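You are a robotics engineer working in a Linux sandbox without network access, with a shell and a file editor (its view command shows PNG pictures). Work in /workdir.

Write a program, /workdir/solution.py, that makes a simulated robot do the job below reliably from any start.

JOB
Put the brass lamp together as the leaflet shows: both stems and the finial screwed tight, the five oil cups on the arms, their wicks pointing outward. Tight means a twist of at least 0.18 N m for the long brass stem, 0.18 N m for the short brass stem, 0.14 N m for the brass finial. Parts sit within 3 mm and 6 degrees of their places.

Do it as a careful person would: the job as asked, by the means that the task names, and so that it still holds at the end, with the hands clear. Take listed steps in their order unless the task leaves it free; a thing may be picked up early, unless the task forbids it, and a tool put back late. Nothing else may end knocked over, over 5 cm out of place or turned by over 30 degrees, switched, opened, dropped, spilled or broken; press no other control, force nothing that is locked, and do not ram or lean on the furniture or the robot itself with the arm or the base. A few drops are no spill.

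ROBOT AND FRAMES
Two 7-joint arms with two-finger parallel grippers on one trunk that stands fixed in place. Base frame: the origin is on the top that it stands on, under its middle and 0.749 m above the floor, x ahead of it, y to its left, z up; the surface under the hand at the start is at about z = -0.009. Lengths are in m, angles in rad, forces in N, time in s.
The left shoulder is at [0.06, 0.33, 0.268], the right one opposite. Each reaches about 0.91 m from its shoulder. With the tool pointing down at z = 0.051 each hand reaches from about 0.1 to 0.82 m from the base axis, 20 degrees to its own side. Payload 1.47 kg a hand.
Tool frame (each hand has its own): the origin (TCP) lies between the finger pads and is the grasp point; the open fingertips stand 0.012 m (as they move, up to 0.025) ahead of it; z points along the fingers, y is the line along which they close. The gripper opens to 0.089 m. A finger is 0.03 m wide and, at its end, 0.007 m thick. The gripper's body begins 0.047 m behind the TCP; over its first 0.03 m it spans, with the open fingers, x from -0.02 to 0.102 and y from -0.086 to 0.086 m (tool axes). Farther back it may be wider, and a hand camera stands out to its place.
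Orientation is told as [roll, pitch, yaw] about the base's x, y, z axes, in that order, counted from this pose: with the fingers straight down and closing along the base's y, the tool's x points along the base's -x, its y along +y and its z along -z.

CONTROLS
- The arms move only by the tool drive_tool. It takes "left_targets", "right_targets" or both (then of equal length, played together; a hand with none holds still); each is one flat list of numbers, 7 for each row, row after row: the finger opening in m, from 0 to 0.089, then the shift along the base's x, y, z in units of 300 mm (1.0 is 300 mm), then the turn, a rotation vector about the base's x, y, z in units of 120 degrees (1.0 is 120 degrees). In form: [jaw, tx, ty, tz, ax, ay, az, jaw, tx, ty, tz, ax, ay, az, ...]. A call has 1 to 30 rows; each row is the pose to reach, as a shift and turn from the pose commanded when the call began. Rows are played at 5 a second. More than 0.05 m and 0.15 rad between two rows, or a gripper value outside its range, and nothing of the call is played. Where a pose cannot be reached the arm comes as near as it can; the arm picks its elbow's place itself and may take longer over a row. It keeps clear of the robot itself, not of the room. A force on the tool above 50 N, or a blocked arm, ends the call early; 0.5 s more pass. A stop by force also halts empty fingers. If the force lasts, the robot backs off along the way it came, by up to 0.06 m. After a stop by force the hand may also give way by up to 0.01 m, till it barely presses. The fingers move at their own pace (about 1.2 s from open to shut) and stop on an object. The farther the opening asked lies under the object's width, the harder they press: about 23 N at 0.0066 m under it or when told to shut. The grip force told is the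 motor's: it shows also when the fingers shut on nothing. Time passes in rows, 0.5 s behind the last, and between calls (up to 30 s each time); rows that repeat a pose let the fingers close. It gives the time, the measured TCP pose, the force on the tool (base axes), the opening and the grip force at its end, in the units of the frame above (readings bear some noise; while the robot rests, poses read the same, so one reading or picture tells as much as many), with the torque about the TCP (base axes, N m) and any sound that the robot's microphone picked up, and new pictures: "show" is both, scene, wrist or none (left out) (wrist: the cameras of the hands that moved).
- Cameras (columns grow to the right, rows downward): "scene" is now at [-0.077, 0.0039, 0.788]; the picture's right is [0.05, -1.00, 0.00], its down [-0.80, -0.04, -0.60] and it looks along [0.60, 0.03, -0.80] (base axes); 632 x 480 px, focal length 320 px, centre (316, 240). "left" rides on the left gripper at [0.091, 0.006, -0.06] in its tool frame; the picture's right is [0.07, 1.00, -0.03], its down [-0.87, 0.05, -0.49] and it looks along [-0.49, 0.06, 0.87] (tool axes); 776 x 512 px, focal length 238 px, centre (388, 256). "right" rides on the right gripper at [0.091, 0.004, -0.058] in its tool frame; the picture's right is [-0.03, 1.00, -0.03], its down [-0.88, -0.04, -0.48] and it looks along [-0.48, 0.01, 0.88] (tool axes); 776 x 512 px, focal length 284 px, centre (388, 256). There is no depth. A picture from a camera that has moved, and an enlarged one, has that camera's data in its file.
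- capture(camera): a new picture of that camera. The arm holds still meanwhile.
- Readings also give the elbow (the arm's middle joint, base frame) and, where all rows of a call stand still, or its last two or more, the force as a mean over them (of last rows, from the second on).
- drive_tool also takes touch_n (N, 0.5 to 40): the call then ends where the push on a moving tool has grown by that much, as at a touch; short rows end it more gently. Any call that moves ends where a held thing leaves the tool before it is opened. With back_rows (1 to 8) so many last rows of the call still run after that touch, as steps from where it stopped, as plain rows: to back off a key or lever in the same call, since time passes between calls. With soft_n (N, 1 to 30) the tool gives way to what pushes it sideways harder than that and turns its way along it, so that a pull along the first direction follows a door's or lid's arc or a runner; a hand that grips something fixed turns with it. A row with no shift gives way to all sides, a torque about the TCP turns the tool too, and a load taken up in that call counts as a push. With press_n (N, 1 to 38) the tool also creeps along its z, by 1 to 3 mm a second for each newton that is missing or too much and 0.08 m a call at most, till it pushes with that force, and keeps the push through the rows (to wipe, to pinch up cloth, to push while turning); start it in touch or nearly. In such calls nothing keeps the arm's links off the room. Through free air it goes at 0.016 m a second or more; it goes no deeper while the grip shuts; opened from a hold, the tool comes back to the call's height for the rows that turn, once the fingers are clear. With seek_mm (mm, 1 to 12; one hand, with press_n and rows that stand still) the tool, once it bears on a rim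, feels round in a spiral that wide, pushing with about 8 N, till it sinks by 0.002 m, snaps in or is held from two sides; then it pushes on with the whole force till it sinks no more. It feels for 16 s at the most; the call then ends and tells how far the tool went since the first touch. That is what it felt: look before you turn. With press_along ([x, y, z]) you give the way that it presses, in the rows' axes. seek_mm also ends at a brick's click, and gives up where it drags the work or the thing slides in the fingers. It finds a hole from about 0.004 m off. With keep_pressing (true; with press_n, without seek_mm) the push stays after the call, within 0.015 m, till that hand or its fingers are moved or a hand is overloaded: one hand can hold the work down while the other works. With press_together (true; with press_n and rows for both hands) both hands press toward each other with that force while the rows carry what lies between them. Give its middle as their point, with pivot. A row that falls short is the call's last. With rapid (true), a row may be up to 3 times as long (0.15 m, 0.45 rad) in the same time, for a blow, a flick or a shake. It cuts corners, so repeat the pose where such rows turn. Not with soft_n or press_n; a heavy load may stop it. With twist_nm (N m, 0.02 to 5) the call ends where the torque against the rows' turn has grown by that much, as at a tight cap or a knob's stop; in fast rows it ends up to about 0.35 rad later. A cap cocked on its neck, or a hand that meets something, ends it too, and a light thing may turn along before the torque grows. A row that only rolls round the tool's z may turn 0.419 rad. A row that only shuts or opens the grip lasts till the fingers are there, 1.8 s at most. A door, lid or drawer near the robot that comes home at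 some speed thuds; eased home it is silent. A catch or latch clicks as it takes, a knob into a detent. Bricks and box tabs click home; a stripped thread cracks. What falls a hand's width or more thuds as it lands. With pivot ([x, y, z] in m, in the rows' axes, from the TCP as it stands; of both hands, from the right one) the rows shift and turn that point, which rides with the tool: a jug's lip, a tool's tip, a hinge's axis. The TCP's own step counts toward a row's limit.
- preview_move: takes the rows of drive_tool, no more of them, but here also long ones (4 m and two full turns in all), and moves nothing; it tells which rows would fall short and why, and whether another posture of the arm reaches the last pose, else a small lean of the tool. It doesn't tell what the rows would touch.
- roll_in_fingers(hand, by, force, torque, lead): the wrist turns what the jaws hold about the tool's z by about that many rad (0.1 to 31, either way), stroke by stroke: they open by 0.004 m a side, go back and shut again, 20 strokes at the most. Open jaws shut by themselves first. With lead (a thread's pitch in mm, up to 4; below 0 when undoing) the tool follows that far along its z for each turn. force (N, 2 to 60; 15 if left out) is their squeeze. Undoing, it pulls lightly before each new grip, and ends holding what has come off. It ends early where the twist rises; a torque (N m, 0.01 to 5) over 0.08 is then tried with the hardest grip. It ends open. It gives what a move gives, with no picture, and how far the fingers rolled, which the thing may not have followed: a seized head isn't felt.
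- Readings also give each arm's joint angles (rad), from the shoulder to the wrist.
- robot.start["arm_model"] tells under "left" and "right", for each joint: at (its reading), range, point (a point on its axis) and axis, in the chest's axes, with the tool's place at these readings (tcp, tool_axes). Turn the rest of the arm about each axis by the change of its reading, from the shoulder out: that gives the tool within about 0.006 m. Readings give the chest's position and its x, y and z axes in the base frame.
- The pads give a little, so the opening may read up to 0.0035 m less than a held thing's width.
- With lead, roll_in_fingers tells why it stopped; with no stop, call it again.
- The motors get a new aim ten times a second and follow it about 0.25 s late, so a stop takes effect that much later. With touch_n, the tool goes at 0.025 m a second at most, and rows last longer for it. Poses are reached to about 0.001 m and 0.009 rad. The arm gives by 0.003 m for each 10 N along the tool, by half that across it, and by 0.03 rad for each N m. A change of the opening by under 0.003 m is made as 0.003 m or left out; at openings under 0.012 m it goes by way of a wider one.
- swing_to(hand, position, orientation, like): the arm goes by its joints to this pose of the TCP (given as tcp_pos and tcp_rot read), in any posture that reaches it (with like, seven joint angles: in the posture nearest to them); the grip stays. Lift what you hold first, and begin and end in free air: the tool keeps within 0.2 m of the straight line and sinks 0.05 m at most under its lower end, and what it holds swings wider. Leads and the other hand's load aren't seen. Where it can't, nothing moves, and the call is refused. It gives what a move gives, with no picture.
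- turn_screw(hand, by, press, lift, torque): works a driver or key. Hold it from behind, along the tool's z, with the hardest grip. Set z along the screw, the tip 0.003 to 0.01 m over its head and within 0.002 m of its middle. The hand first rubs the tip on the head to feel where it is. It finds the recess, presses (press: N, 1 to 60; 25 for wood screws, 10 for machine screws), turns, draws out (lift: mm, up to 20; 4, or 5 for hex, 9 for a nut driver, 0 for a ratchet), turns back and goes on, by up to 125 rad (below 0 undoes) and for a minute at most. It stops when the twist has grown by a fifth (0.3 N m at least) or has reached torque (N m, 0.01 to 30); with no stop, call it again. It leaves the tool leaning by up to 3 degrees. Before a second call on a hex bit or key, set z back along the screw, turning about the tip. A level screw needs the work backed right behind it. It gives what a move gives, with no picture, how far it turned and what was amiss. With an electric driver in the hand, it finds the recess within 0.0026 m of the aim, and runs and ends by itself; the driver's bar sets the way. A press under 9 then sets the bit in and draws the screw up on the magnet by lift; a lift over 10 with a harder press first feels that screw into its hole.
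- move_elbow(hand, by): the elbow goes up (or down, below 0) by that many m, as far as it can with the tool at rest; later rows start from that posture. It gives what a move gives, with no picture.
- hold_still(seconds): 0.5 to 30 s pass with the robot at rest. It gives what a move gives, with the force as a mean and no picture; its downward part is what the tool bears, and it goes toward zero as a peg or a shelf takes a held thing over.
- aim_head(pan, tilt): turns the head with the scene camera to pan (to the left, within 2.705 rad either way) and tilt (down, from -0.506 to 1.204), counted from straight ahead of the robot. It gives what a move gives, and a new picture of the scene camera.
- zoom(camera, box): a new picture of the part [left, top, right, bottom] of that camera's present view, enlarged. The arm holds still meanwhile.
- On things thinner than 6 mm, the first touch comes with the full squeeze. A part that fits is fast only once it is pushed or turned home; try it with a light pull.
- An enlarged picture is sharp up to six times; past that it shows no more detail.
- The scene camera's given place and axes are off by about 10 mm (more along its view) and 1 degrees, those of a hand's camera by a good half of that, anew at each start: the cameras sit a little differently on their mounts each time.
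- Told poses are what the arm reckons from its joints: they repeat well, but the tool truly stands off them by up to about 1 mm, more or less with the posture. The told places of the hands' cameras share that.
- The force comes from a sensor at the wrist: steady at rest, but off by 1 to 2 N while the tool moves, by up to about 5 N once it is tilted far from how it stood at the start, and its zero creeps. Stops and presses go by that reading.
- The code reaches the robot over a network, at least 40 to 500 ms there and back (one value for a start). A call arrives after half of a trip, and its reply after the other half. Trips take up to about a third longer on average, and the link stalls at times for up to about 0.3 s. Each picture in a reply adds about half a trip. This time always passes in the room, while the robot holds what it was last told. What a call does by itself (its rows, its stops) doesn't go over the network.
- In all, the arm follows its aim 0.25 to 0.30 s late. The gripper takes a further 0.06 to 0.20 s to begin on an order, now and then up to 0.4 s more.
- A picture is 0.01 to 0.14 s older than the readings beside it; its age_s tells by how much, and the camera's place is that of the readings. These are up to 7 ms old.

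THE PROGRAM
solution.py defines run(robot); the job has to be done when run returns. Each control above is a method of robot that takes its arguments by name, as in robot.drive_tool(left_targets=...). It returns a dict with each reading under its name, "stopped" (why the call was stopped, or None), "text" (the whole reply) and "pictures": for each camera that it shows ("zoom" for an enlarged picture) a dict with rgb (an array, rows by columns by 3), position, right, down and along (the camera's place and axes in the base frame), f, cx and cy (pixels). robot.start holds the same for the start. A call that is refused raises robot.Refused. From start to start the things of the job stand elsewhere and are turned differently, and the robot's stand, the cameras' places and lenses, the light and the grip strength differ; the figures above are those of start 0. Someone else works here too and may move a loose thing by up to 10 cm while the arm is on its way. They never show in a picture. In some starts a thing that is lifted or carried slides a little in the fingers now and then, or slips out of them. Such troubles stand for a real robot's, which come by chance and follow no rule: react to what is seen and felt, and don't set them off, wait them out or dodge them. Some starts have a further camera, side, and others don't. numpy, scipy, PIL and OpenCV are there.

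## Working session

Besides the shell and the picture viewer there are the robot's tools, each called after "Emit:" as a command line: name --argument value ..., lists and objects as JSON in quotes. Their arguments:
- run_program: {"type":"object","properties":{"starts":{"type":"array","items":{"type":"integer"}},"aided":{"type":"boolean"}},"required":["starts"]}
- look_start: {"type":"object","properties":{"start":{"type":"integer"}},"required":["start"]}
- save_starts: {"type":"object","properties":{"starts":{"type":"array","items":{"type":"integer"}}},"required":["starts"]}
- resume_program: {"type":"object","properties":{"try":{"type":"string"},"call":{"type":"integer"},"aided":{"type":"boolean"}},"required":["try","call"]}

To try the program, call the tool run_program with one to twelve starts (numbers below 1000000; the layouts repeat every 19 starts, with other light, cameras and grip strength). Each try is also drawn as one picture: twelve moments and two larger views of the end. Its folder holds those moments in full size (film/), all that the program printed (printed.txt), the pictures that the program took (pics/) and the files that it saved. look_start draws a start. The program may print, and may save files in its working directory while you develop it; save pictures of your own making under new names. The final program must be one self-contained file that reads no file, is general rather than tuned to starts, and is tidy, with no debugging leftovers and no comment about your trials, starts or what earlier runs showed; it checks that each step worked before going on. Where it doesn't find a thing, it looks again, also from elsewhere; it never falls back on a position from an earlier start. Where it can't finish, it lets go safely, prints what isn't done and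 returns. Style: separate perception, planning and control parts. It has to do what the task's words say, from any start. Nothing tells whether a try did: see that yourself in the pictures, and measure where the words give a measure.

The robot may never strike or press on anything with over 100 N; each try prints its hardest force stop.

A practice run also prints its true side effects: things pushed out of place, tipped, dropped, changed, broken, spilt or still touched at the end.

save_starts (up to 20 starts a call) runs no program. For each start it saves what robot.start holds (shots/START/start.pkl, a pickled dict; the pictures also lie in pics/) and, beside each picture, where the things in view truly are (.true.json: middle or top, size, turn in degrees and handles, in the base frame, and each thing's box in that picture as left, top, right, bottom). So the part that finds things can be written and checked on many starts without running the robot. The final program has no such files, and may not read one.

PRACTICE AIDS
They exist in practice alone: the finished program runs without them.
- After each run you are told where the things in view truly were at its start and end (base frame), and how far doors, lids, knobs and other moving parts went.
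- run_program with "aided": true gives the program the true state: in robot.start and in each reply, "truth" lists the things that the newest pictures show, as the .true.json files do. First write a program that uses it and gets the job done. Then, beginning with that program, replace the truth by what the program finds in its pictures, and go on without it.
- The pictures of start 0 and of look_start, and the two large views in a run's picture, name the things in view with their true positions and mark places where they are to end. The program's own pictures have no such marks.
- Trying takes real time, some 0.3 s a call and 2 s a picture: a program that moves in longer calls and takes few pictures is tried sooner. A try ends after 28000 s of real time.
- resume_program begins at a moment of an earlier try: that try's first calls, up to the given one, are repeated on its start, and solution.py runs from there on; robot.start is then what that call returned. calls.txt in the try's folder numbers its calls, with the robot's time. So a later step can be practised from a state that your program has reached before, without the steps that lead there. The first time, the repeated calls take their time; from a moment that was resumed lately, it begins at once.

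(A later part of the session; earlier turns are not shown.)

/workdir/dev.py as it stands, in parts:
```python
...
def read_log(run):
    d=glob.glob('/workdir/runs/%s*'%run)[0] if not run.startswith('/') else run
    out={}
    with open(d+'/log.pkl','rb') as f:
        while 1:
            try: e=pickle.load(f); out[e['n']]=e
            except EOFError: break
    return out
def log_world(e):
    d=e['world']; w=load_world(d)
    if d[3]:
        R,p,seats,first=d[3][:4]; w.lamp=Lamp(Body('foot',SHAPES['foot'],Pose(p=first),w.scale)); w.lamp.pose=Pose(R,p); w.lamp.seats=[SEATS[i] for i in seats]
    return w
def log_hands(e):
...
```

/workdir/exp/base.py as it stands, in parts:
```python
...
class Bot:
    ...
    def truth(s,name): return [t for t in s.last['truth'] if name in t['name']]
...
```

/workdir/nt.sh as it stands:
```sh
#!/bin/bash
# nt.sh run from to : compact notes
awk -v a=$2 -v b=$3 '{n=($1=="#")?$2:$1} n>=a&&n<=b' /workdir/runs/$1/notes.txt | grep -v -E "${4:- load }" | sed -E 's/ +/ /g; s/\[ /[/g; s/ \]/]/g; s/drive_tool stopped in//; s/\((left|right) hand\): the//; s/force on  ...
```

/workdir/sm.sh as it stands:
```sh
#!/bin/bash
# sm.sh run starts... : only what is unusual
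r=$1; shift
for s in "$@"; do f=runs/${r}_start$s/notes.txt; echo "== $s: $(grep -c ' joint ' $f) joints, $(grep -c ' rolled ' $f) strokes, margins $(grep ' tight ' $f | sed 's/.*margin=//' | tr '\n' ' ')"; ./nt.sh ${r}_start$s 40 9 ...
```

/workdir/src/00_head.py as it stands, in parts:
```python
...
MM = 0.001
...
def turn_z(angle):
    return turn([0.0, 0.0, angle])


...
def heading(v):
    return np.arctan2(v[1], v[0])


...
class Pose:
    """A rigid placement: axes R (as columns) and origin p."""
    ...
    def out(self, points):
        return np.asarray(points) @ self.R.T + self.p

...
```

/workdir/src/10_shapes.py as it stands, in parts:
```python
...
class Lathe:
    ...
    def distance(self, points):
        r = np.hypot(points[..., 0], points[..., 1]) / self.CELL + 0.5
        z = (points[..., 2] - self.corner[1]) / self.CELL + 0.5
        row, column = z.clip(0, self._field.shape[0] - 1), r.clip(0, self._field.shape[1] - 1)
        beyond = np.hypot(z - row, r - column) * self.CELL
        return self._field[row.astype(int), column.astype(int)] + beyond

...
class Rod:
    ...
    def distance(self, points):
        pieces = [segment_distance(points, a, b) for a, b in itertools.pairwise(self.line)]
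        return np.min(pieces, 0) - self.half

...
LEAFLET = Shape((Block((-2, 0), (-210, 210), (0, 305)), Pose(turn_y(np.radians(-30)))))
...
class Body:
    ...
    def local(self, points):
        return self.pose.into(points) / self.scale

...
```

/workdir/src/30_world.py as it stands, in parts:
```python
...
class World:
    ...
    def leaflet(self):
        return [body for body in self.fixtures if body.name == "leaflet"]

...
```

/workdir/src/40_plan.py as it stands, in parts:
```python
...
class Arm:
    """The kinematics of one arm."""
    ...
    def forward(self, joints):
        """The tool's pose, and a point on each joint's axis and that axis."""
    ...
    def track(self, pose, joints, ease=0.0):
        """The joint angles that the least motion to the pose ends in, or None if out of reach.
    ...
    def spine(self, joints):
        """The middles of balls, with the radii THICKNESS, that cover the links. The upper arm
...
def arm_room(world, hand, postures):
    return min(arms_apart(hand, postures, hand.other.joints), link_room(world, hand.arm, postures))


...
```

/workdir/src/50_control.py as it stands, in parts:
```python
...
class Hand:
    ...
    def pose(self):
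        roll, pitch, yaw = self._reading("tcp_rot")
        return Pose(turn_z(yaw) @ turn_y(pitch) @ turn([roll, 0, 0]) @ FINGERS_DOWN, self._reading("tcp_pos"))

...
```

Emit:
run_program --starts '[60,61,62,63,64,65,66,67,68,69,70,71]' --aided true

```text
start 60: the program ran to its end; ended at 1029 s after 488 calls; force stops 0; side effects: none; picture: runs/028_start60/film.png
truly, at the start (base frame, m): brass lamp foot middle [0.49, 0.024, 0.025], turned -168.0 degrees; brass drip dish middle [0.462, -0.324, 0.003], turned 36.0 degrees; brass collar middle [0.573, -0.352, 0.0], turned -33.0 degrees; brass arm wheel middle [0.593, 0.308, 0.002], turned -48.0 degrees; brass oil cup middle [0.675, 0.2, 0.012], turned -80.0 degrees; brass oil cup middle [0.619, 0.224, 0.012], turned -80.0 degrees; brass oil cup middle [0.575, 0.182, 0.012], turned -80.0 degrees; brass oil cup middle [0.519, 0.206, 0.012], turned -80.0 degrees; brass oil cup middle [0.454, 0.246, 0.004], turned -179.0 degrees; long brass stem middle [0.401, -0.119, 0.005], turned 3.0 degrees; short brass stem middle [0.506, -0.115, 0.003], turned 72.0 degrees; brass finial middle [0.538, -0.241, 0.005], turned 19.0 degrees; brass lamp leaflet middle [0.224, 0.128, 0.123], turned 78.0 degrees; red stem tray middle [0.532, -0.305, -0.003], turned 73.0 degrees; red cup tray middle [0.559, 0.271, 0.0], turned 100.0 degrees; teal t-shirt middle [0.344, 0.555, 0.022], its own corners (two of the hem, then the upper outer ends) [[0.349, 0.634, -0.008], [0.349, 0.561, -0.008], [0.241, 0.518, -0.009], [0.427, 0.6, -0.009]], the middle of its top edge [0.312, 0.475, -0.005], 20% lying open
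truly, at the end (base frame, m): brass lamp foot middle [0.49, 0.025, 0.025], turned -176.0 degrees; brass drip dish middle [0.49, 0.025, 0.039], turned 28.0 degrees; brass collar middle [0.49, 0.024, 0.112], turned -42.0 degrees; brass arm wheel middle [0.496, 0.023, 0.169], turned -99.0 degrees; brass oil cup middle [0.518, 0.079, 0.181], turned 63.0 degrees; brass oil cup middle [0.447, 0.068, 0.181], turned 135.0 degrees; brass oil cup middle [0.435, -0.004, 0.181], turned -153.0 degrees; brass oil cup middle [0.5, -0.037, 0.181], turned -81.0 degrees; brass oil cup middle [0.552, 0.015, 0.181], turned -9.0 degrees; long brass stem middle [0.49, 0.025, 0.089], turned -150.0 degrees; short brass stem middle [0.49, 0.025, 0.154], turned -155.0 degrees; brass finial middle [0.49, 0.025, 0.204], turned -126.0 degrees; red stem tray middle [0.532, -0.308, -0.003], turned 73.0 degrees; red cup tray middle [0.559, 0.271, 0.0], turned 100.0 degrees; teal t-shirt middle [0.344, 0.555, 0.022], its own corners (two of the hem, then the upper outer ends) [[0.349, 0.634, -0.008], [0.349, 0.561, -0.008], [0.241, 0.518, -0.009], [0.427, 0.6, -0.009]], the middle of its top edge [0.312, 0.475, -0.005], 20% lying open; brass lamp leaflet middle [0.224, 0.128, 0.123], turned 78.0 degrees
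The lamp is put together.

start 61: the program ran to its end; ended at 795 s after 479 calls; force stops 0; side effects: none; picture: runs/028_start61/film.png
truly, at the start (base frame, m): brass lamp foot middle [0.514, 0.0, 0.037], turned 172.0 degrees; brass drip dish middle [0.424, -0.413, 0.014], turned -24.0 degrees; brass collar middle [0.578, -0.398, 0.01], turned -45.0 degrees; brass arm wheel middle [0.548, 0.341, 0.014], turned -100.0 degrees; brass oil cup middle [0.643, 0.148, 0.023], turned -106.0 degrees; brass oil cup middle [0.586, 0.179, 0.023], turned -85.0 degrees; brass oil cup middle [0.534, 0.138, 0.023], turned -75.0 degrees; brass oil cup middle [0.475, 0.169, 0.023], turned -85.0 degrees; brass oil cup middle [0.334, 0.146, 0.007], turned -145.0 degrees; long brass stem middle [0.611, -0.139, 0.015], turned -61.0 degrees; short brass stem middle [0.547, -0.26, 0.017], turned 85.0 degrees; brass finial middle [0.466, -0.168, 0.012], turned -176.0 degrees; brass lamp leaflet middle [0.196, -0.002, 0.132], turned 91.0 degrees; red cup tray middle [0.525, 0.235, 0.009], turned 95.0 degrees; teal t-shirt middle [0.253, 0.502, 0.031], its own corners (two of the hem, then the upper outer ends) [[0.248, 0.581, 0.001], [0.257, 0.509, 0.001], [0.155, 0.452, 0.0], [0.329, 0.557, 0.0]], the middle of its top edge [0.231, 0.418, 0.004], 20% lying open; red stem tray middle [0.495, -0.359, 0.007], turned 100.0 degrees
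truly, at the end (base frame, m): brass lamp foot middle [0.514, 0.004, 0.037], turned 163.0 degrees; brass drip dish middle [0.514, 0.004, 0.052], turned 148.0 degrees; brass collar middle [0.515, 0.004, 0.132], turned 126.0 degrees; brass arm wheel middle [0.516, -0.002, 0.195], turned -167.0 degrees; brass oil cup middle [0.464, 0.048, 0.207], turned 139.0 degrees; brass oil cup middle [0.541, 0.066, 0.207], turned 68.0 degrees; brass oil cup middle [0.531, -0.062, 0.207], turned -77.0 degrees; brass oil cup middle [0.458, -0.031, 0.207], turned -149.0 degrees; brass oil cup middle [0.583, -0.001, 0.207], turned -5.0 degrees; long brass stem middle [0.514, 0.004, 0.107], turned -43.0 degrees; short brass stem middle [0.514, 0.004, 0.178], turned 43.0 degrees; brass finial middle [0.514, 0.004, 0.233], turned 81.0 degrees; red stem tray middle [0.495, -0.359, 0.007], turned 100.0 degrees; red cup tray middle [0.524, 0.235, 0.009], turned 95.0 degrees; teal t-shirt middle [0.253, 0.502, 0.031], its own corners (two of the hem, then the upper outer ends) [[0.248, 0.581, 0.001], [0.257, 0.509, 0.001], [0.155, 0.452, 0.0], [0.329, 0.557, 0.0]], the middle of its top edge [0.231, 0.418, 0.004], 20% lying open
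The lamp is put together.

start 62: the program ran to its end; ended at 936 s after 546 calls; force stops 0; side effects: none; picture: runs/028_start62/film.png
truly, at the start (base frame, m): brass lamp foot middle [0.629, 0.104, 0.035], turned -34.0 degrees; brass drip dish middle [0.518, -0.287, 0.011], turned -170.0 degrees; brass collar middle [0.665, -0.258, 0.008], turned 51.0 degrees; brass arm wheel middle [0.545, 0.377, 0.01], turned 151.0 degrees; brass oil cup middle [0.682, 0.265, 0.02], turned -82.0 degrees; brass oil cup middle [0.621, 0.295, 0.02], turned -82.0 degrees; brass oil cup middle [0.57, 0.251, 0.02], turned -82.0 degrees; brass oil cup middle [0.509, 0.28, 0.02], turned -82.0 degrees; brass oil cup middle [0.397, 0.292, 0.005], turned 175.0 degrees; long brass stem middle [0.475, -0.063, 0.013], turned 2.0 degrees; short brass stem middle [0.676, -0.155, 0.015], turned -124.0 degrees; brass finial middle [0.581, -0.116, 0.013], turned 175.0 degrees; brass lamp leaflet middle [0.244, 0.079, 0.129], turned 101.0 degrees; red cup tray middle [0.557, 0.35, 0.007], turned 98.0 degrees; red stem tray middle [0.586, -0.223, 0.004], turned 100.0 degrees; teal t-shirt middle [0.256, 0.593, 0.029], its own corners (two of the hem, then the upper outer ends) [[0.242, 0.672, -0.002], [0.259, 0.601, -0.002], [0.163, 0.534, -0.002], [0.326, 0.656, -0.002]], the middle of its top edge [0.242, 0.508, 0.002], 20% lying open
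truly, at the end (base frame, m): brass lamp foot middle [0.63, 0.104, 0.035], turned -40.0 degrees; brass drip dish middle [0.63, 0.103, 0.05], turned 179.0 degrees; brass collar middle [0.63, 0.103, 0.132], turned -44.0 degrees; brass arm wheel middle [0.625, 0.1, 0.196], turned 125.0 degrees; brass oil cup middle [0.573, 0.064, 0.208], turned -146.0 degrees; brass oil cup middle [0.649, 0.037, 0.208], turned -73.0 degrees; brass oil cup middle [0.653, 0.168, 0.208], turned 71.0 degrees; brass oil cup middle [0.575, 0.145, 0.208], turned 142.0 degrees; brass oil cup middle [0.699, 0.102, 0.208], turned -1.0 degrees; long brass stem middle [0.63, 0.104, 0.106], turned -42.0 degrees; short brass stem middle [0.63, 0.104, 0.178], turned -32.0 degrees; brass finial middle [0.63, 0.104, 0.234], turned 144.0 degrees; red cup tray middle [0.556, 0.35, 0.007], turned 98.0 degrees; red stem tray middle [0.586, -0.223, 0.004], turned 100.0 degrees; brass lamp leaflet middle [0.244, 0.079, 0.129], turned 100.0 degrees; teal t-shirt middle [0.256, 0.593, 0.029], its own corners (two of the hem, then the upper outer ends) [[0.242, 0.672, -0.002], [0.259, 0.601, -0.002], [0.163, 0.534, -0.002], [0.326, 0.656, -0.002]], the middle of its top edge [0.242, 0.508, 0.002], 20% lying open
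Setback: there was no way to take the cup.
The lamp is put together.

start 63: the program ran to its end; ended at 890 s after 516 calls; force stops 0; side effects: none; picture: runs/028_start63/film.png
truly, at the start (base frame, m): brass lamp foot middle [0.501, 0.027, 0.035], turned -64.0 degrees; brass drip dish middle [0.486, -0.285, 0.011], turned 120.0 degrees; brass collar middle [0.633, -0.291, 0.008], turned 176.0 degrees; brass arm wheel middle [0.554, 0.424, 0.011], turned 39.0 degrees; brass oil cup middle [0.686, 0.231, 0.021], turned -92.0 degrees; brass oil cup middle [0.625, 0.26, 0.021], turned -82.0 degrees; brass oil cup middle [0.573, 0.216, 0.021], turned -82.0 degrees; brass oil cup middle [0.512, 0.261, 0.021], turned -61.0 degrees; brass oil cup middle [0.409, 0.272, 0.012], turned 28.0 degrees; long brass stem middle [0.431, -0.096, 0.013], turned 33.0 degrees; short brass stem middle [0.576, -0.216, 0.015], turned -95.0 degrees; brass finial middle [0.632, -0.202, 0.014], turned 120.0 degrees; brass lamp leaflet middle [0.25, 0.01, 0.129], turned 91.0 degrees; red cup tray middle [0.56, 0.314, 0.007], turned 98.0 degrees; red stem tray middle [0.548, -0.249, 0.005], turned 103.0 degrees
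truly, at the end (base frame, m): brass lamp foot middle [0.501, 0.027, 0.035], turned -64.0 degrees; brass drip dish middle [0.501, 0.027, 0.05], turned 127.0 degrees; brass collar middle [0.501, 0.027, 0.132], turned 171.0 degrees; brass arm wheel middle [0.502, 0.033, 0.196], turned -19.0 degrees; brass oil cup middle [0.569, 0.026, 0.208], turned -1.0 degrees; brass oil cup middle [0.444, -0.012, 0.208], turned -145.0 degrees; brass oil cup middle [0.521, -0.038, 0.208], turned -73.0 degrees; brass oil cup middle [0.446, 0.069, 0.208], turned 143.0 degrees; brass oil cup middle [0.523, 0.092, 0.208], turned 71.0 degrees; long brass stem middle [0.501, 0.027, 0.106], turned -82.0 degrees; short brass stem middle [0.501, 0.027, 0.178], turned 30.0 degrees; brass finial middle [0.501, 0.027, 0.235], turned -154.0 degrees; red cup tray middle [0.56, 0.314, 0.007], turned 98.0 degrees; red stem tray middle [0.548, -0.249, 0.005], turned 103.0 degrees; teal t-shirt middle [0.314, 0.591, 0.029], its own corners (two of the hem, then the upper outer ends) [[0.31, 0.67, -0.002], [0.318, 0.598, -0.002], [0.215, 0.542, -0.002], [0.391, 0.645, -0.002]], the middle of its top edge [0.291, 0.507, 0.002], 20% lying open
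The lamp is put together.

start 64: the program ran to its end; ended at 943 s after 516 calls; force stops 0; side effects: none; picture: runs/028_start64/film.png
truly, at the start (base frame, m): brass lamp foot middle [0.584, 0.039, 0.027], turned 93.0 degrees; brass drip dish middle [0.464, -0.284, 0.006], turned -54.0 degrees; brass collar middle [0.578, -0.292, 0.003], turned -6.0 degrees; brass arm wheel middle [0.541, 0.398, 0.006], turned 131.0 degrees; brass oil cup middle [0.642, 0.223, 0.014], turned -84.0 degrees; brass oil cup middle [0.588, 0.251, 0.014], turned -84.0 degrees; brass oil cup middle [0.54, 0.212, 0.014], turned -84.0 degrees; brass oil cup middle [0.485, 0.241, 0.014], turned -84.0 degrees; brass oil cup middle [0.404, 0.225, 0.006], turned 144.0 degrees; long brass stem middle [0.382, -0.083, 0.007], turned -17.0 degrees; short brass stem middle [0.535, -0.175, 0.009], turned 26.0 degrees; brass finial middle [0.592, -0.067, 0.004], turned 32.0 degrees; brass lamp leaflet middle [0.192, -0.063, 0.125], turned 92.0 degrees; red cup tray middle [0.531, 0.303, 0.002], turned 96.0 degrees; red stem tray middle [0.519, -0.264, 0.0], turned 87.0 degrees; teal t-shirt middle [0.246, 0.559, 0.024], its own corners (two of the hem, then the upper outer ends) [[0.239, 0.638, -0.006], [0.25, 0.567, -0.006], [0.149, 0.508, -0.006], [0.321, 0.616, -0.006]], the middle of its top edge [0.225, 0.475, -0.003], 20% lying open
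truly, at the end (base frame, m): brass lamp foot middle [0.585, 0.04, 0.027], turned 78.0 degrees; brass drip dish middle [0.585, 0.04, 0.041], turned 111.0 degrees; brass collar middle [0.585, 0.039, 0.115], turned -15.0 degrees; brass arm wheel middle [0.58, 0.037, 0.173], turned 123.0 degrees; brass oil cup middle [0.608, 0.098, 0.185], turned 69.0 degrees; brass oil cup middle [0.537, 0.079, 0.185], turned 141.0 degrees; brass oil cup middle [0.533, 0.006, 0.185], turned -147.0 degrees; brass oil cup middle [0.601, -0.021, 0.185], turned -75.0 degrees; brass oil cup middle [0.648, 0.036, 0.185], turned -3.0 degrees; long brass stem middle [0.585, 0.04, 0.092], turned 166.0 degrees; short brass stem middle [0.585, 0.04, 0.157], turned 157.0 degrees; brass finial middle [0.585, 0.04, 0.208], turned -177.0 degrees; red cup tray middle [0.531, 0.304, 0.002], turned 96.0 degrees; red stem tray middle [0.519, -0.264, 0.0], turned 87.0 degrees; teal t-shirt middle [0.246, 0.559, 0.024], its own corners (two of the hem, then the upper outer ends) [[0.239, 0.638, -0.006], [0.25, 0.567, -0.006], [0.149, 0.508, -0.006], [0.321, 0.616, -0.006]], the middle of its top edge [0.225, 0.475, -0.003], 20% lying open
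The lamp is put together.

start 65: the program ran to its end; ended at 947 s after 488 calls; force stops 0; side effects: none; picture: runs/028_start65/film.png
truly, at the start (base frame, m): brass lamp foot middle [0.527, 0.135, 0.031], turned -43.0 degrees; brass drip dish middle [0.528, -0.255, 0.008], turned 74.0 degrees; brass collar middle [0.68, -0.214, 0.005], turned 59.0 degrees; brass arm wheel middle [0.443, 0.45, 0.007], turned -160.0 degrees; brass oil cup middle [0.618, 0.36, 0.017], turned -71.0 degrees; brass oil cup middle [0.553, 0.375, 0.017], turned -88.0 degrees; brass oil cup middle [0.514, 0.323, 0.017], turned -71.0 degrees; brass oil cup middle [0.449, 0.339, 0.017], turned -71.0 degrees; brass oil cup middle [0.357, 0.38, 0.013], turned -59.0 degrees; long brass stem middle [0.491, -0.003, 0.009], turned -132.0 degrees; short brass stem middle [0.518, -0.02, 0.007], turned -74.0 degrees; brass finial middle [0.4, -0.055, 0.006], turned 17.0 degrees; red cup tray middle [0.481, 0.415, 0.004], turned 109.0 degrees; brass lamp leaflet middle [0.218, 0.023, 0.126], turned 91.0 degrees; teal t-shirt middle [0.217, 0.618, 0.025], its own corners (two of the hem, then the upper outer ends) [[0.203, 0.696, -0.005], [0.22, 0.625, -0.005], [0.125, 0.558, -0.006], [0.287, 0.681, -0.006]], the middle of its top edge [0.204, 0.532, -0.002], 20% lying open; red stem tray middle [0.583, -0.189, 0.001], turned 103.0 degrees
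truly, at the end (base frame, m): brass lamp foot middle [0.528, 0.136, 0.031], turned -45.0 degrees; brass drip dish middle [0.528, 0.136, 0.046], turned -107.0 degrees; brass collar middle [0.527, 0.136, 0.125], turned 53.0 degrees; brass arm wheel middle [0.522, 0.134, 0.188], turned 106.0 degrees; brass oil cup middle [0.464, 0.117, 0.2], turned -164.0 degrees; brass oil cup middle [0.49, 0.192, 0.2], turned 124.0 degrees; brass oil cup middle [0.592, 0.113, 0.2], turned -19.0 degrees; brass oil cup middle [0.526, 0.068, 0.2], turned -92.0 degrees; brass oil cup middle [0.569, 0.189, 0.2], turned 52.0 degrees; long brass stem middle [0.528, 0.136, 0.1], turned 56.0 degrees; short brass stem middle [0.528, 0.136, 0.171], turned -38.0 degrees; brass finial middle [0.528, 0.136, 0.226], turned 137.0 degrees; red cup tray middle [0.481, 0.415, 0.004], turned 109.0 degrees; red stem tray middle [0.583, -0.189, 0.001], turned 103.0 degrees
The lamp is put together.

start 66: the program ran to its end; ended at 930 s after 547 calls; force stops 0; side effects: none; picture: runs/028_start66/film.png
truly, at the start (base frame, m): brass lamp foot middle [0.623, -0.008, 0.029], turned 91.0 degrees; brass drip dish middle [0.501, -0.355, 0.008], turned 21.0 degrees; brass collar middle [0.653, -0.332, 0.005], turned -120.0 degrees; brass arm wheel middle [0.631, 0.298, 0.007], turned -131.0 degrees; brass oil cup middle [0.693, 0.152, 0.016], turned -104.0 degrees; brass oil cup middle [0.65, 0.197, 0.016], turned -104.0 degrees; brass oil cup middle [0.592, 0.176, 0.016], turned -104.0 degrees; brass oil cup middle [0.549, 0.222, 0.016], turned -104.0 degrees; brass oil cup middle [0.465, 0.253, 0.004], turned 8.0 degrees; long brass stem middle [0.615, -0.127, 0.009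], turned 68.0 degrees; short brass stem middle [0.588, -0.206, 0.011], turned 13.0 degrees; brass finial middle [0.465, -0.103, 0.006], turned -51.0 degrees; brass lamp leaflet middle [0.245, 0.055, 0.127], turned 96.0 degrees; red cup tray middle [0.613, 0.265, 0.004], turned 76.0 degrees; red stem tray middle [0.565, -0.303, 0.001], turned 90.0 degrees
truly, at the end (base frame, m): brass lamp foot middle [0.611, 0.008, 0.029], turned 82.0 degrees; brass drip dish middle [0.61, 0.008, 0.044], turned 16.0 degrees; brass collar middle [0.611, 0.008, 0.118], turned -82.0 degrees; brass arm wheel middle [0.612, 0.002, 0.177], turned -168.0 degrees; brass oil cup middle [0.637, 0.065, 0.189], turned 66.0 degrees; brass oil cup middle [0.564, 0.05, 0.189], turned 138.0 degrees; brass oil cup middle [0.556, -0.024, 0.189], turned -150.0 degrees; brass oil cup middle [0.673, 0.0, 0.189], turned -6.0 degrees; brass oil cup middle [0.624, -0.054, 0.189], turned -78.0 degrees; long brass stem middle [0.611, 0.008, 0.095], turned -154.0 degrees; short brass stem middle [0.611, 0.008, 0.161], turned -2.0 degrees; brass finial middle [0.611, 0.008, 0.213], turned 100.0 degrees; red stem tray middle [0.565, -0.302, 0.001], turned 90.0 degrees; red cup tray middle [0.613, 0.266, 0.004], turned 76.0 degrees; teal t-shirt middle [0.326, 0.554, 0.026], its own corners (two of the hem, then the upper outer ends) [[0.322, 0.633, -0.004], [0.33, 0.561, -0.004], [0.226, 0.506, -0.005], [0.403, 0.607, -0.005]], the middle of its top edge [0.301, 0.47, -0.001], 20% lying open; brass lamp leaflet middle [0.245, 0.055, 0.127], turned 96.0 degrees
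Setback: there was no way to take the cup.
The lamp is put together.

start 67: the program ran to its end; ended at 818 s after 488 calls; force stops 0; side effects: none; picture: runs/028_start67/film.png
truly, at the start (base frame, m): brass lamp foot middle [0.572, 0.023, 0.037], turned -28.0 degrees; brass drip dish middle [0.374, -0.331, 0.013], turned 59.0 degrees; brass collar middle [0.51, -0.376, 0.01], turned -21.0 degrees; brass arm wheel middle [0.533, 0.334, 0.012], turned -8.0 degrees; brass oil cup middle [0.66, 0.218, 0.023], turned -71.0 degrees; brass oil cup middle [0.594, 0.234, 0.023], turned -71.0 degrees; brass oil cup middle [0.553, 0.18, 0.023], turned -71.0 degrees; brass oil cup middle [0.487, 0.197, 0.023], turned -71.0 degrees; brass oil cup middle [0.362, 0.254, 0.01], turned 6.0 degrees; long brass stem middle [0.479, -0.103, 0.015], turned -120.0 degrees; short brass stem middle [0.545, -0.238, 0.042], turned -138.0 degrees; brass finial middle [0.485, -0.3, 0.016], turned -123.0 degrees; brass lamp leaflet middle [0.199, 0.05, 0.131], turned 84.0 degrees; red stem tray middle [0.459, -0.297, 0.007], turned 76.0 degrees; red cup tray middle [0.52, 0.275, 0.009], turned 109.0 degrees
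truly, at the end (base frame, m): brass lamp foot middle [0.573, 0.028, 0.037], turned -37.0 degrees; brass drip dish middle [0.573, 0.028, 0.052], turned 50.0 degrees; brass collar middle [0.573, 0.028, 0.134], turned -29.0 degrees; brass arm wheel middle [0.577, 0.024, 0.198], turned -130.0 degrees; brass oil cup middle [0.625, -0.016, 0.21], turned -39.0 degrees; brass oil cup middle [0.63, 0.065, 0.21], turned 33.0 degrees; brass oil cup middle [0.547, -0.036, 0.21], turned -112.0 degrees; brass oil cup middle [0.504, 0.032, 0.21], turned 176.0 degrees; brass oil cup middle [0.555, 0.095, 0.21], turned 100.0 degrees; long brass stem middle [0.573, 0.028, 0.108], turned -144.0 degrees; short brass stem middle [0.573, 0.028, 0.18], turned 152.0 degrees; brass finial middle [0.573, 0.028, 0.237], turned -174.0 degrees; red stem tray middle [0.46, -0.298, 0.007], turned 76.0 degrees; red cup tray middle [0.52, 0.274, 0.009], turned 109.0 degrees; teal t-shirt middle [0.312, 0.583, 0.031], its own corners (two of the hem, then the upper outer ends) [[0.316, 0.662, 0.0], [0.317, 0.59, 0.0], [0.21, 0.544, 0.0], [0.394, 0.63, 0.0]], the middle of its top edge [0.282, 0.502, 0.004], 20% lying open
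The lamp is put together.

start 68: the program ran to its end; ended at 973 s after 533 calls; force stops 0; side effects: none; picture: runs/028_start68/film.png
truly, at the start (base frame, m): brass lamp foot middle [0.574, 0.097, 0.035], turned 124.0 degrees; brass drip dish middle [0.528, -0.298, 0.011], turned -74.0 degrees; brass collar middle [0.629, -0.239, 0.008], turned 92.0 degrees; brass arm wheel middle [0.485, 0.504, 0.01], turned -19.0 degrees; brass oil cup middle [0.59, 0.222, 0.021], turned -105.0 degrees; brass oil cup middle [0.545, 0.273, 0.021], turned -105.0 degrees; brass oil cup middle [0.48, 0.251, 0.021], turned -105.0 degrees; brass oil cup middle [0.435, 0.302, 0.021], turned -105.0 degrees; brass oil cup middle [0.337, 0.288, 0.018], turned 77.0 degrees; long brass stem middle [0.644, -0.18, 0.017], turned 130.0 degrees; short brass stem middle [0.611, -0.05, 0.011], turned -43.0 degrees; brass finial middle [0.531, -0.015, 0.009], turned 167.0 degrees; red stem tray middle [0.564, -0.237, 0.005], turned 101.0 degrees; brass lamp leaflet middle [0.214, 0.014, 0.129], turned 87.0 degrees; red cup tray middle [0.506, 0.348, 0.007], turned 75.0 degrees
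truly, at the end (base frame, m): brass lamp foot middle [0.575, 0.097, 0.035], turned 111.0 degrees; brass drip dish middle [0.576, 0.097, 0.05], turned -85.0 degrees; brass collar middle [0.576, 0.098, 0.132], turned 87.0 degrees; brass arm wheel middle [0.57, 0.098, 0.196], turned 86.0 degrees; brass oil cup middle [0.508, 0.103, 0.208], turned 176.0 degrees; brass oil cup middle [0.635, 0.134, 0.208], turned 32.0 degrees; brass oil cup middle [0.629, 0.053, 0.208], turned -40.0 degrees; brass oil cup middle [0.551, 0.034, 0.208], turned -112.0 degrees; brass oil cup middle [0.559, 0.164, 0.208], turned 104.0 degrees; long brass stem middle [0.575, 0.097, 0.106], turned 153.0 degrees; short brass stem middle [0.575, 0.097, 0.178], turned -110.0 degrees; brass finial middle [0.575, 0.097, 0.235], turned 96.0 degrees; red cup tray middle [0.506, 0.348, 0.007], turned 75.0 degrees; red stem tray middle [0.564, -0.237, 0.005], turned 101.0 degrees; teal t-shirt middle [0.228, 0.61, 0.029], its own corners (two of the hem, then the upper outer ends) [[0.216, 0.688, -0.002], [0.231, 0.617, -0.002], [0.134, 0.552, -0.002], [0.3, 0.671, -0.002]], the middle of its top edge [0.213, 0.524, 0.002], 20% lying open
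The lamp is put together.

start 69: the program ran to its end; ended at 1056 s after 598 calls; force stops 0; side effects: none; picture: runs/028_start69/film.png
truly, at the start (base frame, m): brass lamp foot middle [0.465, -0.039, 0.032], turned 167.0 degrees; brass drip dish middle [0.413, -0.438, 0.008], turned 137.0 degrees; brass collar middle [0.56, -0.423, 0.005], turned 34.0 degrees; brass arm wheel middle [0.477, 0.256, 0.007], turned 5.0 degrees; brass oil cup middle [0.577, 0.1, 0.017], turned -103.0 degrees; brass oil cup middle [0.526, 0.143, 0.017], turned -97.0 degrees; brass oil cup middle [0.466, 0.113, 0.017], turned -95.0 degrees; brass oil cup middle [0.415, 0.156, 0.017], turned -97.0 degrees; brass oil cup middle [0.361, 0.298, 0.006], turned 128.0 degrees; long brass stem middle [0.556, -0.188, 0.039], turned -129.0 degrees; short brass stem middle [0.395, -0.159, 0.007], turned 101.0 degrees; brass finial middle [0.515, -0.378, 0.01], turned -178.0 degrees; red cup tray middle [0.478, 0.211, 0.004], turned 83.0 degrees; red stem tray middle [0.487, -0.377, 0.002], turned 86.0 degrees; brass lamp leaflet middle [0.172, 0.001, 0.127], turned 86.0 degrees
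truly, at the end (base frame, m): brass lamp foot middle [0.467, -0.037, 0.032], turned 160.0 degrees; brass drip dish middle [0.467, -0.038, 0.047], turned -51.0 degrees; brass collar middle [0.467, -0.037, 0.127], turned -153.0 degrees; brass arm wheel middle [0.469, -0.032, 0.19], turned -20.0 degrees; brass oil cup middle [0.41, -0.076, 0.202], turned -146.0 degrees; brass oil cup middle [0.535, -0.041, 0.202], turned -2.0 degrees; brass oil cup middle [0.413, 0.004, 0.202], turned 142.0 degrees; brass oil cup middle [0.49, 0.026, 0.202], turned 70.0 degrees; brass oil cup middle [0.486, -0.102, 0.202], turned -73.0 degrees; long brass stem middle [0.467, -0.037, 0.102], turned -23.0 degrees; short brass stem middle [0.467, -0.037, 0.173], turned 77.0 degrees; brass finial middle [0.467, -0.037, 0.228], turned 76.0 degrees; red stem tray middle [0.487, -0.377, 0.002], turned 86.0 degrees; red cup tray middle [0.478, 0.211, 0.004], turned 83.0 degrees; teal t-shirt middle [0.251, 0.502, 0.026], its own corners (two of the hem, then the upper outer ends) [[0.25, 0.582, -0.005], [0.256, 0.509, -0.005], [0.151, 0.457, -0.005], [0.33, 0.555, -0.005]], the middle of its top edge [0.226, 0.42, -0.001], 20% lying open
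Setback: the cup is no longer where it was.
The lamp is put together.

start 70: the program ran to its end; ended at 811 s after 494 calls; force stops 0; side effects: none; picture: runs/028_start70/film.png
truly, at the start (base frame, m): brass lamp foot middle [0.596, 0.091, 0.033], turned 73.0 degrees; brass drip dish middle [0.491, -0.263, 0.009], turned -61.0 degrees; brass collar middle [0.658, -0.276, 0.006], turned -59.0 degrees; brass arm wheel middle [0.571, 0.367, 0.008], turned 30.0 degrees; brass oil cup middle [0.704, 0.264, 0.019], turned -75.0 degrees; brass oil cup middle [0.639, 0.285, 0.019], turned -75.0 degrees; brass oil cup middle [0.594, 0.234, 0.019], turned -75.0 degrees; brass oil cup middle [0.529, 0.255, 0.019], turned -75.0 degrees; brass oil cup middle [0.455, 0.35, 0.008], turned -63.0 degrees; long brass stem middle [0.458, -0.037, 0.011], turned -11.0 degrees; short brass stem middle [0.651, -0.205, 0.013], turned 165.0 degrees; brass finial middle [0.591, -0.029, 0.008], turned 17.0 degrees; brass lamp leaflet middle [0.253, -0.014, 0.128], turned 94.0 degrees; red cup tray middle [0.568, 0.33, 0.005], turned 105.0 degrees; red stem tray middle [0.569, -0.224, 0.003], turned 86.0 degrees; teal t-shirt middle [0.323, 0.634, 0.027], its own corners (two of the hem, then the upper outer ends) [[0.319, 0.713, -0.004], [0.327, 0.641, -0.004], [0.225, 0.585, -0.004], [0.4, 0.688, -0.004]], the middle of its top edge [0.301, 0.55, 0.0], 20% lying open
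truly, at the end (base frame, m): brass lamp foot middle [0.597, 0.089, 0.033], turned 64.0 degrees; brass drip dish middle [0.597, 0.089, 0.049], turned -70.0 degrees; brass collar middle [0.597, 0.089, 0.13], turned 174.0 degrees; brass arm wheel middle [0.599, 0.094, 0.194], turned -22.0 degrees; brass oil cup middle [0.538, 0.052, 0.207], turned -149.0 degrees; brass oil cup middle [0.613, 0.022, 0.207], turned -76.0 degrees; brass oil cup middle [0.544, 0.133, 0.207], turned 140.0 degrees; brass oil cup middle [0.623, 0.152, 0.207], turned 69.0 degrees; brass oil cup middle [0.665, 0.084, 0.207], turned -5.0 degrees; long brass stem middle [0.597, 0.089, 0.104], turned 117.0 degrees; short brass stem middle [0.597, 0.089, 0.177], turned 126.0 degrees; brass finial middle [0.597, 0.089, 0.233], turned -71.0 degrees; red cup tray middle [0.566, 0.33, 0.005], turned 105.0 degrees; red stem tray middle [0.569, -0.224, 0.003], turned 86.0 degrees; teal t-shirt middle [0.323, 0.634, 0.027], its own corners (two of the hem, then the upper outer ends) [[0.319, 0.713, -0.004], [0.327, 0.641, -0.004], [0.225, 0.585, -0.004], [0.4, 0.688, -0.004]], the middle of its top edge [0.301, 0.55, 0.0], 20% lying open
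The lamp is put together.

start 71: the program ran to its end; ended at 853 s after 531 calls; force stops 0; side effects: none; picture: runs/028_start71/film.png
truly, at the start (base frame, m): brass lamp foot middle [0.634, 0.021, 0.036], turned 128.0 degrees; brass drip dish middle [0.524, -0.38, 0.012], turned -177.0 degrees; brass collar middle [0.654, -0.3, 0.009], turned -77.0 degrees; brass arm wheel middle [0.566, 0.343, 0.011], turned -175.0 degrees; brass oil cup middle [0.707, 0.217, 0.021], turned -85.0 degrees; brass oil cup middle [0.648, 0.249, 0.021], turned -85.0 degrees; brass oil cup middle [0.594, 0.208, 0.021], turned -85.0 degrees; brass oil cup middle [0.535, 0.24, 0.021], turned -85.0 degrees; brass oil cup middle [0.471, 0.339, 0.01], turned -17.0 degrees; long brass stem middle [0.644, -0.243, 0.018], turned 153.0 degrees; short brass stem middle [0.448, -0.138, 0.011], turned 166.0 degrees; brass finial middle [0.592, -0.299, 0.014], turned -121.0 degrees; red cup tray middle [0.586, 0.307, 0.008], turned 95.0 degrees; red stem tray middle [0.56, -0.306, 0.005], turned 105.0 degrees; brass lamp leaflet middle [0.26, 0.074, 0.13], turned 97.0 degrees; teal t-shirt middle [0.352, 0.553, 0.029], its own corners (two of the hem, then the upper outer ends) [[0.35, 0.632, -0.001], [0.356, 0.56, -0.001], [0.252, 0.508, -0.001], [0.431, 0.605, -0.001]], the middle of its top edge [0.326, 0.47, 0.003], 20% lying open
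truly, at the end (base frame, m): brass lamp foot middle [0.626, 0.037, 0.036], turned 124.0 degrees; brass drip dish middle [0.626, 0.037, 0.051], turned 179.0 degrees; brass collar middle [0.627, 0.036, 0.133], turned -98.0 degrees; brass arm wheel middle [0.624, 0.043, 0.197], turned 18.0 degrees; brass oil cup middle [0.605, -0.029, 0.209], turned -108.0 degrees; brass oil cup middle [0.683, -0.004, 0.209], turned -36.0 degrees; brass oil cup middle [0.557, 0.036, 0.209], turned -180.0 degrees; brass oil cup middle [0.682, 0.078, 0.209], turned 36.0 degrees; brass oil cup middle [0.605, 0.102, 0.209], turned 108.0 degrees; long brass stem middle [0.626, 0.037, 0.107], turned 67.0 degrees; short brass stem middle [0.626, 0.037, 0.179], turned 78.0 degrees; brass finial middle [0.626, 0.037, 0.235], turned -7.0 degrees; red stem tray middle [0.56, -0.306, 0.005], turned 105.0 degrees; red cup tray middle [0.585, 0.307, 0.008], turned 95.0 degrees; teal t-shirt middle [0.352, 0.553, 0.029], its own corners (two of the hem, then the upper outer ends) [[0.35, 0.632, -0.001], [0.356, 0.56, -0.001], [0.252, 0.508, -0.001], [0.431, 0.605, -0.001]], the middle of its top edge [0.326, 0.47, 0.003], 20% lying open; brass lamp leaflet middle [0.26, 0.074, 0.13], turned 97.0 degrees
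The lamp is put together.
```

```bash
cd /workdir && sed -i 's/, margins \$(grep .* | tr .\\n. . .)"; /"; /' sm.sh; cat sm.sh | tail -1 | cut -c1-170; ./sm.sh 028 60 61 62 63 64 65 66 67 68 69 70 71 | cut -c1-140; echo; grep -E "(confirm|inspect).*<cup" runs/028_start67/notes.txt | sed -E 's/ +/ /g'; for s in 60 61 62 63 64 65 66 67 68 69 70 71; do grep " tight " runs/028_start$s/notes.txt | sed -E 's/.*twists=\[(.*)\]/\1/' | awk '{m=0;for(i=1;i<=NF;i++)if($i>m)m=$i; printf "n%d max%.2f last%.2f | ",NF,m,$NF}'; echo; done
```

```text
for s in "$@"; do f=runs/${r}_start$s/notes.txt; echo "== $s: $(grep -c ' joint ' $f) joints, $(grep -c ' rolled ' $f) strokes"; ./nt.sh ${r}_start$s 40 9999 xxx | grep -
== 60: 39 joints, 15 strokes
== 61: 39 joints, 12 strokes
== 62: 41 joints, 16 strokes
 # 109 drive_tool the left upper arm leant on something, up to 5 N
 459 762 nudge l p[647.6 42. 281.5] F[0.4 0.6 -0.2] g42.4/0 way=[-27.72 11.48 0.]
 465 783 SETBACK why=there was no way to take the cup
 495 833 survey lacking={}
== 63: 42 joints, 16 strokes
== 64: 41 joints, 15 strokes
== 65: 43 joints, 14 strokes
== 66: 41 joints, 16 strokes
 456 757 nudge l p[658.7 2.1 258.6] F[-0.8 1.1 2.] g40.0/0 way=[-27.72 11.48 0.]
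 461 773 SETBACK why=there was no way to take the cup
 495 825 survey lacking={}
== 67: 40 joints, 17 strokes
== 68: 42 joints, 22 strokes
== 69: 53 joints, 16 strokes
 383 660 shift l p[594.8 171.2 330.7] F[-0.2 -0.4 -0.1] g88.4/0 kind=cup(-50, 3.5)
 398 696 SETBACK why=the cup is no longer where it was
 546 938 survey lacking={}
== 70: 42 joints, 16 strokes
== 71: 48 joints, 16 strokes

 349 598 confirm <cup s0.61 t0.4 T[556 95 210] t0 y100> off=[-0.3 0.09 -0.77] turn=[-0.33 0.17 -3.9 ]
 387 660 confirm <cup s0.70 t0.2 T[547 -36 210] t0 y-112> off=[ 0.23 0.4 -0.84] turn=[ 0.24 -0.02 -0.06]
 421 712 confirm <cup s0.67 t0.3 T[630 65 210] t0 y33> off=[-0.5 0.16 -0.76] turn=[-0.03 0.34 0.21]
 445 744 confirm <cup s0.71 t0.1 T[504 32 210] t0 y176> off=[ 0.28 -0.7 -0.43] turn=[ 0.04 -0.11 0.25]
 470 774 confirm <cup s0.62 t0.4 T[625 -16 210] t0 y-39> off=[ 0.11 0.43 -0.78] turn=[0.2 0.31 0.39]
 483 804 inspect <cup s0.56 t0.5 T[555 95 210] t0 y100> off=[-0.19 0.44 -1.02] turn=[ 0.02 0.53 -3.82]
 483 804 inspect <cup s0.58 t0.5 T[547 -36 210] t0 y-112> off=[ 0.07 0.09 -1.04] turn=[-0.11 0.44 -0.97]
 483 804 inspect <cup s0.55 t0.3 T[630 65 210] t0 y33> off=[-0.43 0.46 -0.7 ] turn=[0.25 0.2 0.19]
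 483 804 inspect <cup s0.60 t0.2 T[504 32 210] t0 y176> off=[ 0.22 -0.43 -0.76] turn=[-0.14 -0.11 0.34]
 483 804 inspect <cup s0.58 t0.4 T[625 -16 210] t0 y-39> off=[ 0.2 0.02 -0.9 ] turn=[-0.31 0.32 0.04]
n9 max0.40 last0.40 | n6 max0.33 last0.27 | n5 max0.28 last0.26 | 
n9 max0.42 last0.41 | n4 max0.42 last0.42 | n12 max0.34 last0.34 | 
n5 max0.46 last0.46 | n11 max0.40 last0.40 | n16 max0.22 last0.22 | 
n7 max0.38 last0.38 | n6 max0.39 last0.39 | n13 max0.23 last0.22 | 
n4 max0.47 last0.47 | n4 max0.33 last0.33 | n17 max0.21 last0.20 | 
n4 max0.34 last0.34 | n7 max0.36 last0.36 | n17 max0.24 last0.23 | 
n6 max0.39 last0.39 | n16 max0.33 last0.30 | n6 max0.22 last0.21 | 
n7 max0.38 last0.38 | n4 max0.37 last0.37 | n6 max0.31 last0.31 | 
n8 max0.42 last0.42 | n10 max0.43 last0.43 | n14 max0.21 last0.21 | 
n8 max0.38 last0.34 | n11 max0.42 last0.42 | n13 max0.23 last0.20 | 
n5 max0.52 last0.52 | n4 max0.38 last0.38 | n6 max0.32 last0.32 | 
n4 max0.46 last0.46 | n12 max0.41 last0.41 | n6 max0.34 last0.34 | 
```

```bash
cd /workdir && ./nt.sh 028_start67 318 350 ' load '; echo; ./nt.sh 028_start62 85 112 ' (load|joint) '; sed -n '95,110p' runs/028_start62/calls.txt | cut -c1-110; grep -h -E "confirm.*<cup" runs/02[0-8]_start*/notes.txt | sed -E 's/.*turn=\[(.*)\]/\1/' | awk '{a=$3<0?-$3:$3; n++; if(a>1.2)print} END{print n}'
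```

```text
 322 556 confirm <finial s0.66 t0.3 T[573 28 237] t0 y-174 e[-0.4 0.2 -1.5]> off=[0.34 -0.15 0.93] turn=[-0.33 0. 6.68]
 322 556 plan l p[629.7 263.8 324.1] F[0.1 0.5 0.1] g87.6/0 kind=cup(-60, 3.5) place=[5.3 0. 26.5]
 327 566 look l p[359. 249.1 80.3] F[-0.5 -0.1 0.4] g58.4/0 <cup s0.57 t54.3 T[362 254 10] t53 y6> moved=[-0.76 1.33 0.]
 328 570 down l p[362.2 246.5 34.6] F[-0.4 0. 0.6] g58.4/0 short=-1.31
 329 571 grip l p[361.7 246.8 35.1] F[-0.7 -0.2 0.7] g43.7/27 width=44.58
 339 588 joint l p[542.7 91.9 263.6] F[-0.1 -0.8 0.6] g43.7/27 <cup s0.52 t0.5 T[560 96 244] t1 y102> off=[4.48 1.36 32.4] turn=[0.02 -0.45 2.12]
 342 590 joint l p[538.1 91.6 246.7] F[-0.2 -0.7 0.6] g43.7/26 <cup s0.52 t0.3 T[555 95 227] t1 y99> off=[-0.22 0.25 15.43] turn=[0.12 0.24 -0.72]
 345 594 joint l p[538.4 91.4 231.5] F[0. -0.5 0.6] g43.7/27 <cup s0.48 t0.3 T[556 95 212] t1 y100> off=[-0.82 0.22 0.57] turn=[0.18 -0.23 -1.34]
 349 598 confirm <cup s0.61 t0.4 T[556 95 210] t0 y100> off=[-0.3 0.09 -0.77] turn=[-0.33 0.17 -3.9]
 349 598 plan l p[499.7 84.3 254.2] F[0. -0.7 0.4] g54.8/0 kind=cup(0, 9) place=[0. 0. 25.4]

 # 85  row 7  touch
 91 164 confirm <long stem s0.76 t0.3 T[629 104 111] t0 y175 e[-0.3 0.3 -0.4]> off=[0.17 0.14 5.34] turn=[-0.14 -0.25 0.08]
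 97 172 confirm <long stem s0.73 t0.3 T[629 104 111] t0 y175 e[0. 0.1 -0.6]> off=[0.05 0.55 5.07] turn=[-0.32 0.03 0.08]
 101 182 rolled l p[628.3 104.4 111.3] F[1.3 0. 0.3] g31.2/27 twist=[-0.01 -0.01 -0.05] angle=5.25
 105 193 rolled l p[628.8 104.5 110.4] F[1.3 -0.6 0.1] g31.6/28 twist=[0.02 -0.01 -0.03] angle=5.4
 # 109 drive_tool the left upper arm leant on something, up to 5 N
 109 204 rolled l p[628.6 104.5 109.2] F[0.3 -0.6 0.2] g31.2/28 twist=[0.06 -0.01 -0.02] angle=5.4
95 171.9 s drive_tool
96 172.3 s zoom
97 172.5 s zoom
98 174.6 s drive_tool
99 175.9 s drive_tool
100 177.3 s drive_tool
101 181.6 s drive_tool
102 183.7 s drive_tool
103 187.1 s drive_tool
104 188.6 s drive_tool
105 192.9 s drive_tool
106 194.9 s drive_tool
107 198.4 s drive_tool
108 200.1 s drive_tool
109 204.4 s drive_tool
110 205.4 s drive_tool
-0.17 -0.22  3.84
 0.26  0.28 -1.5 
 0.33 -0.02 -4.25
-0.09  0.09 -4.09
-0.19  0.17 -1.33
-0.33  0.17 -3.9 
169
```

```bash
cd /workdir && cat > tmp/q62.py <<'P'
from dev import *
L=read_log('028_start62'); e=L[97]; w=log_world(e); H=log_hands(e); h=H[0]
lf=w.leaflet[0]; print(lf.pose.p,np.degrees(heading(lf.pose.R[:,0])),lf.pose.out(LEAFLET.centre),[t for t in truth(5) if 'leaf' in t['name']])
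j=h.joints; P=Pose(h.pose.R,[.6283,.1044,.1113]); j=h.arm.track(P,j)
def show(j):
    S=h.arm.spine(j); d=lf.distance(S)-Arm.THICKNESS; i=d.argmin(); print(j.round(2),i,(d[:7]*1e3).round(0),(lf.local(S[i])*1e3).round(0))
show(j)
for way in (-1,1)*3:
    least=min(5*MM,arm_room(w,h,[j])-MM); js=[j]; P0=h.arm.forward(j)[0]
    for a in np.arange(.15,6,.15):
        k=h.arm.track(P0@Pose(turn_z(way*a)),js[-1])
        if k is None or arm_room(w,h,[k])<least: break
        js.append(k)
    j=js[-2]; show(j)
P
python tmp/q62.py; ./nt.sh 028_start62 109 140 ' (load|joint) ' | cut -c1-120
```

```text
[ 0.3352  0.0957 -0.0036] 10.5631732163002 [0.2594 0.0816 0.128 ] [{'name': 'brass lamp leaflet', 'centre': [0.244, 0.079, 0.129], 'size': [0.42, 0.193, 0.265], 'yaw': 101.0, 'tilt': 0, 'foot_top_z': [-0.003, 0.262], 'box': [0, 0, 327, 65]}]
[ 0.23  0.6   0.19  1.56 -0.12  0.99  2.02] 0 [ 47.  51.  55.  73.  81. 139. 182.] [-258.  212.  272.]
[ 0.36  0.59  0.02  1.56 -0.01  0.99  2.86] 0 [ 54.  60.  63.  79.  80. 138. 176.] [-266.  217.  272.]
[-0.32  0.85  0.97  1.52 -0.74  1.17 -2.13] 1 [ 22.   6.  19.  48.  87. 144. 195.] [-188.  211.  298.]
[ 0.36  0.59  0.02  1.56 -0.01  0.99  2.86] 0 [ 54.  60.  63.  79.  80. 138. 176.] [-266.  217.  272.]
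[-0.32  0.85  0.98  1.52 -0.74  1.17 -2.13] 1 [ 22.   6.  19.  48.  87. 145. 195.] [-188.  211.  298.]
[ 0.36  0.59  0.03  1.56 -0.01  0.99  2.86] 0 [ 54.  60.  63.  79.  80. 138. 176.] [-266.  217.  272.]
[-0.32  0.85  0.98  1.52 -0.74  1.17 -2.13] 1 [ 22.   6.  19.  48.  87. 145. 195.] [-188.  211.  298.]
 # 109 drive_tool the left upper arm leant on something, up to 5 N
 109 204 rolled l p[628.6 104.5 109.2] F[0.3 -0.6 0.2] g31.2/28 twist=[0.06 -0.01 -0.02] angle=5.4
 113 216 rolled l p[628.7 104.5 108.6] F[1.2 -0.3 0.4] g31.2/28 twist=[-0.07 -0.01 -0.05] angle=5.25
 # 117  row 5  twist
 117 224 rolled l p[628.8 104.9 108.9] F[0.2 -0.4 0.1] g31.2/28 twist=[0.2 0.21 -0.02] angle=5.55
 # 120  row 6  touch
 126 234 tight l p[631.2 104.2 105.8] F[-4.5 2.4 14.1] g30.8/28 twists=[0.07 0.15 0.27 0.39 0.46]
 131 238 confirm <long stem s0.72 t0.3 T[631 104 106] t0 y-39 e[-0.5 -0.4 -0.1]> off=[0.25 0.54 0.59] turn=[-0.28 -0.02 
 131 238 plan r p[435.8 97.1 173.7] F[2.1 1.2 1.8] g87.6/0 kind=collar(-10, 5.3) place=[0. 0. 7.]
```

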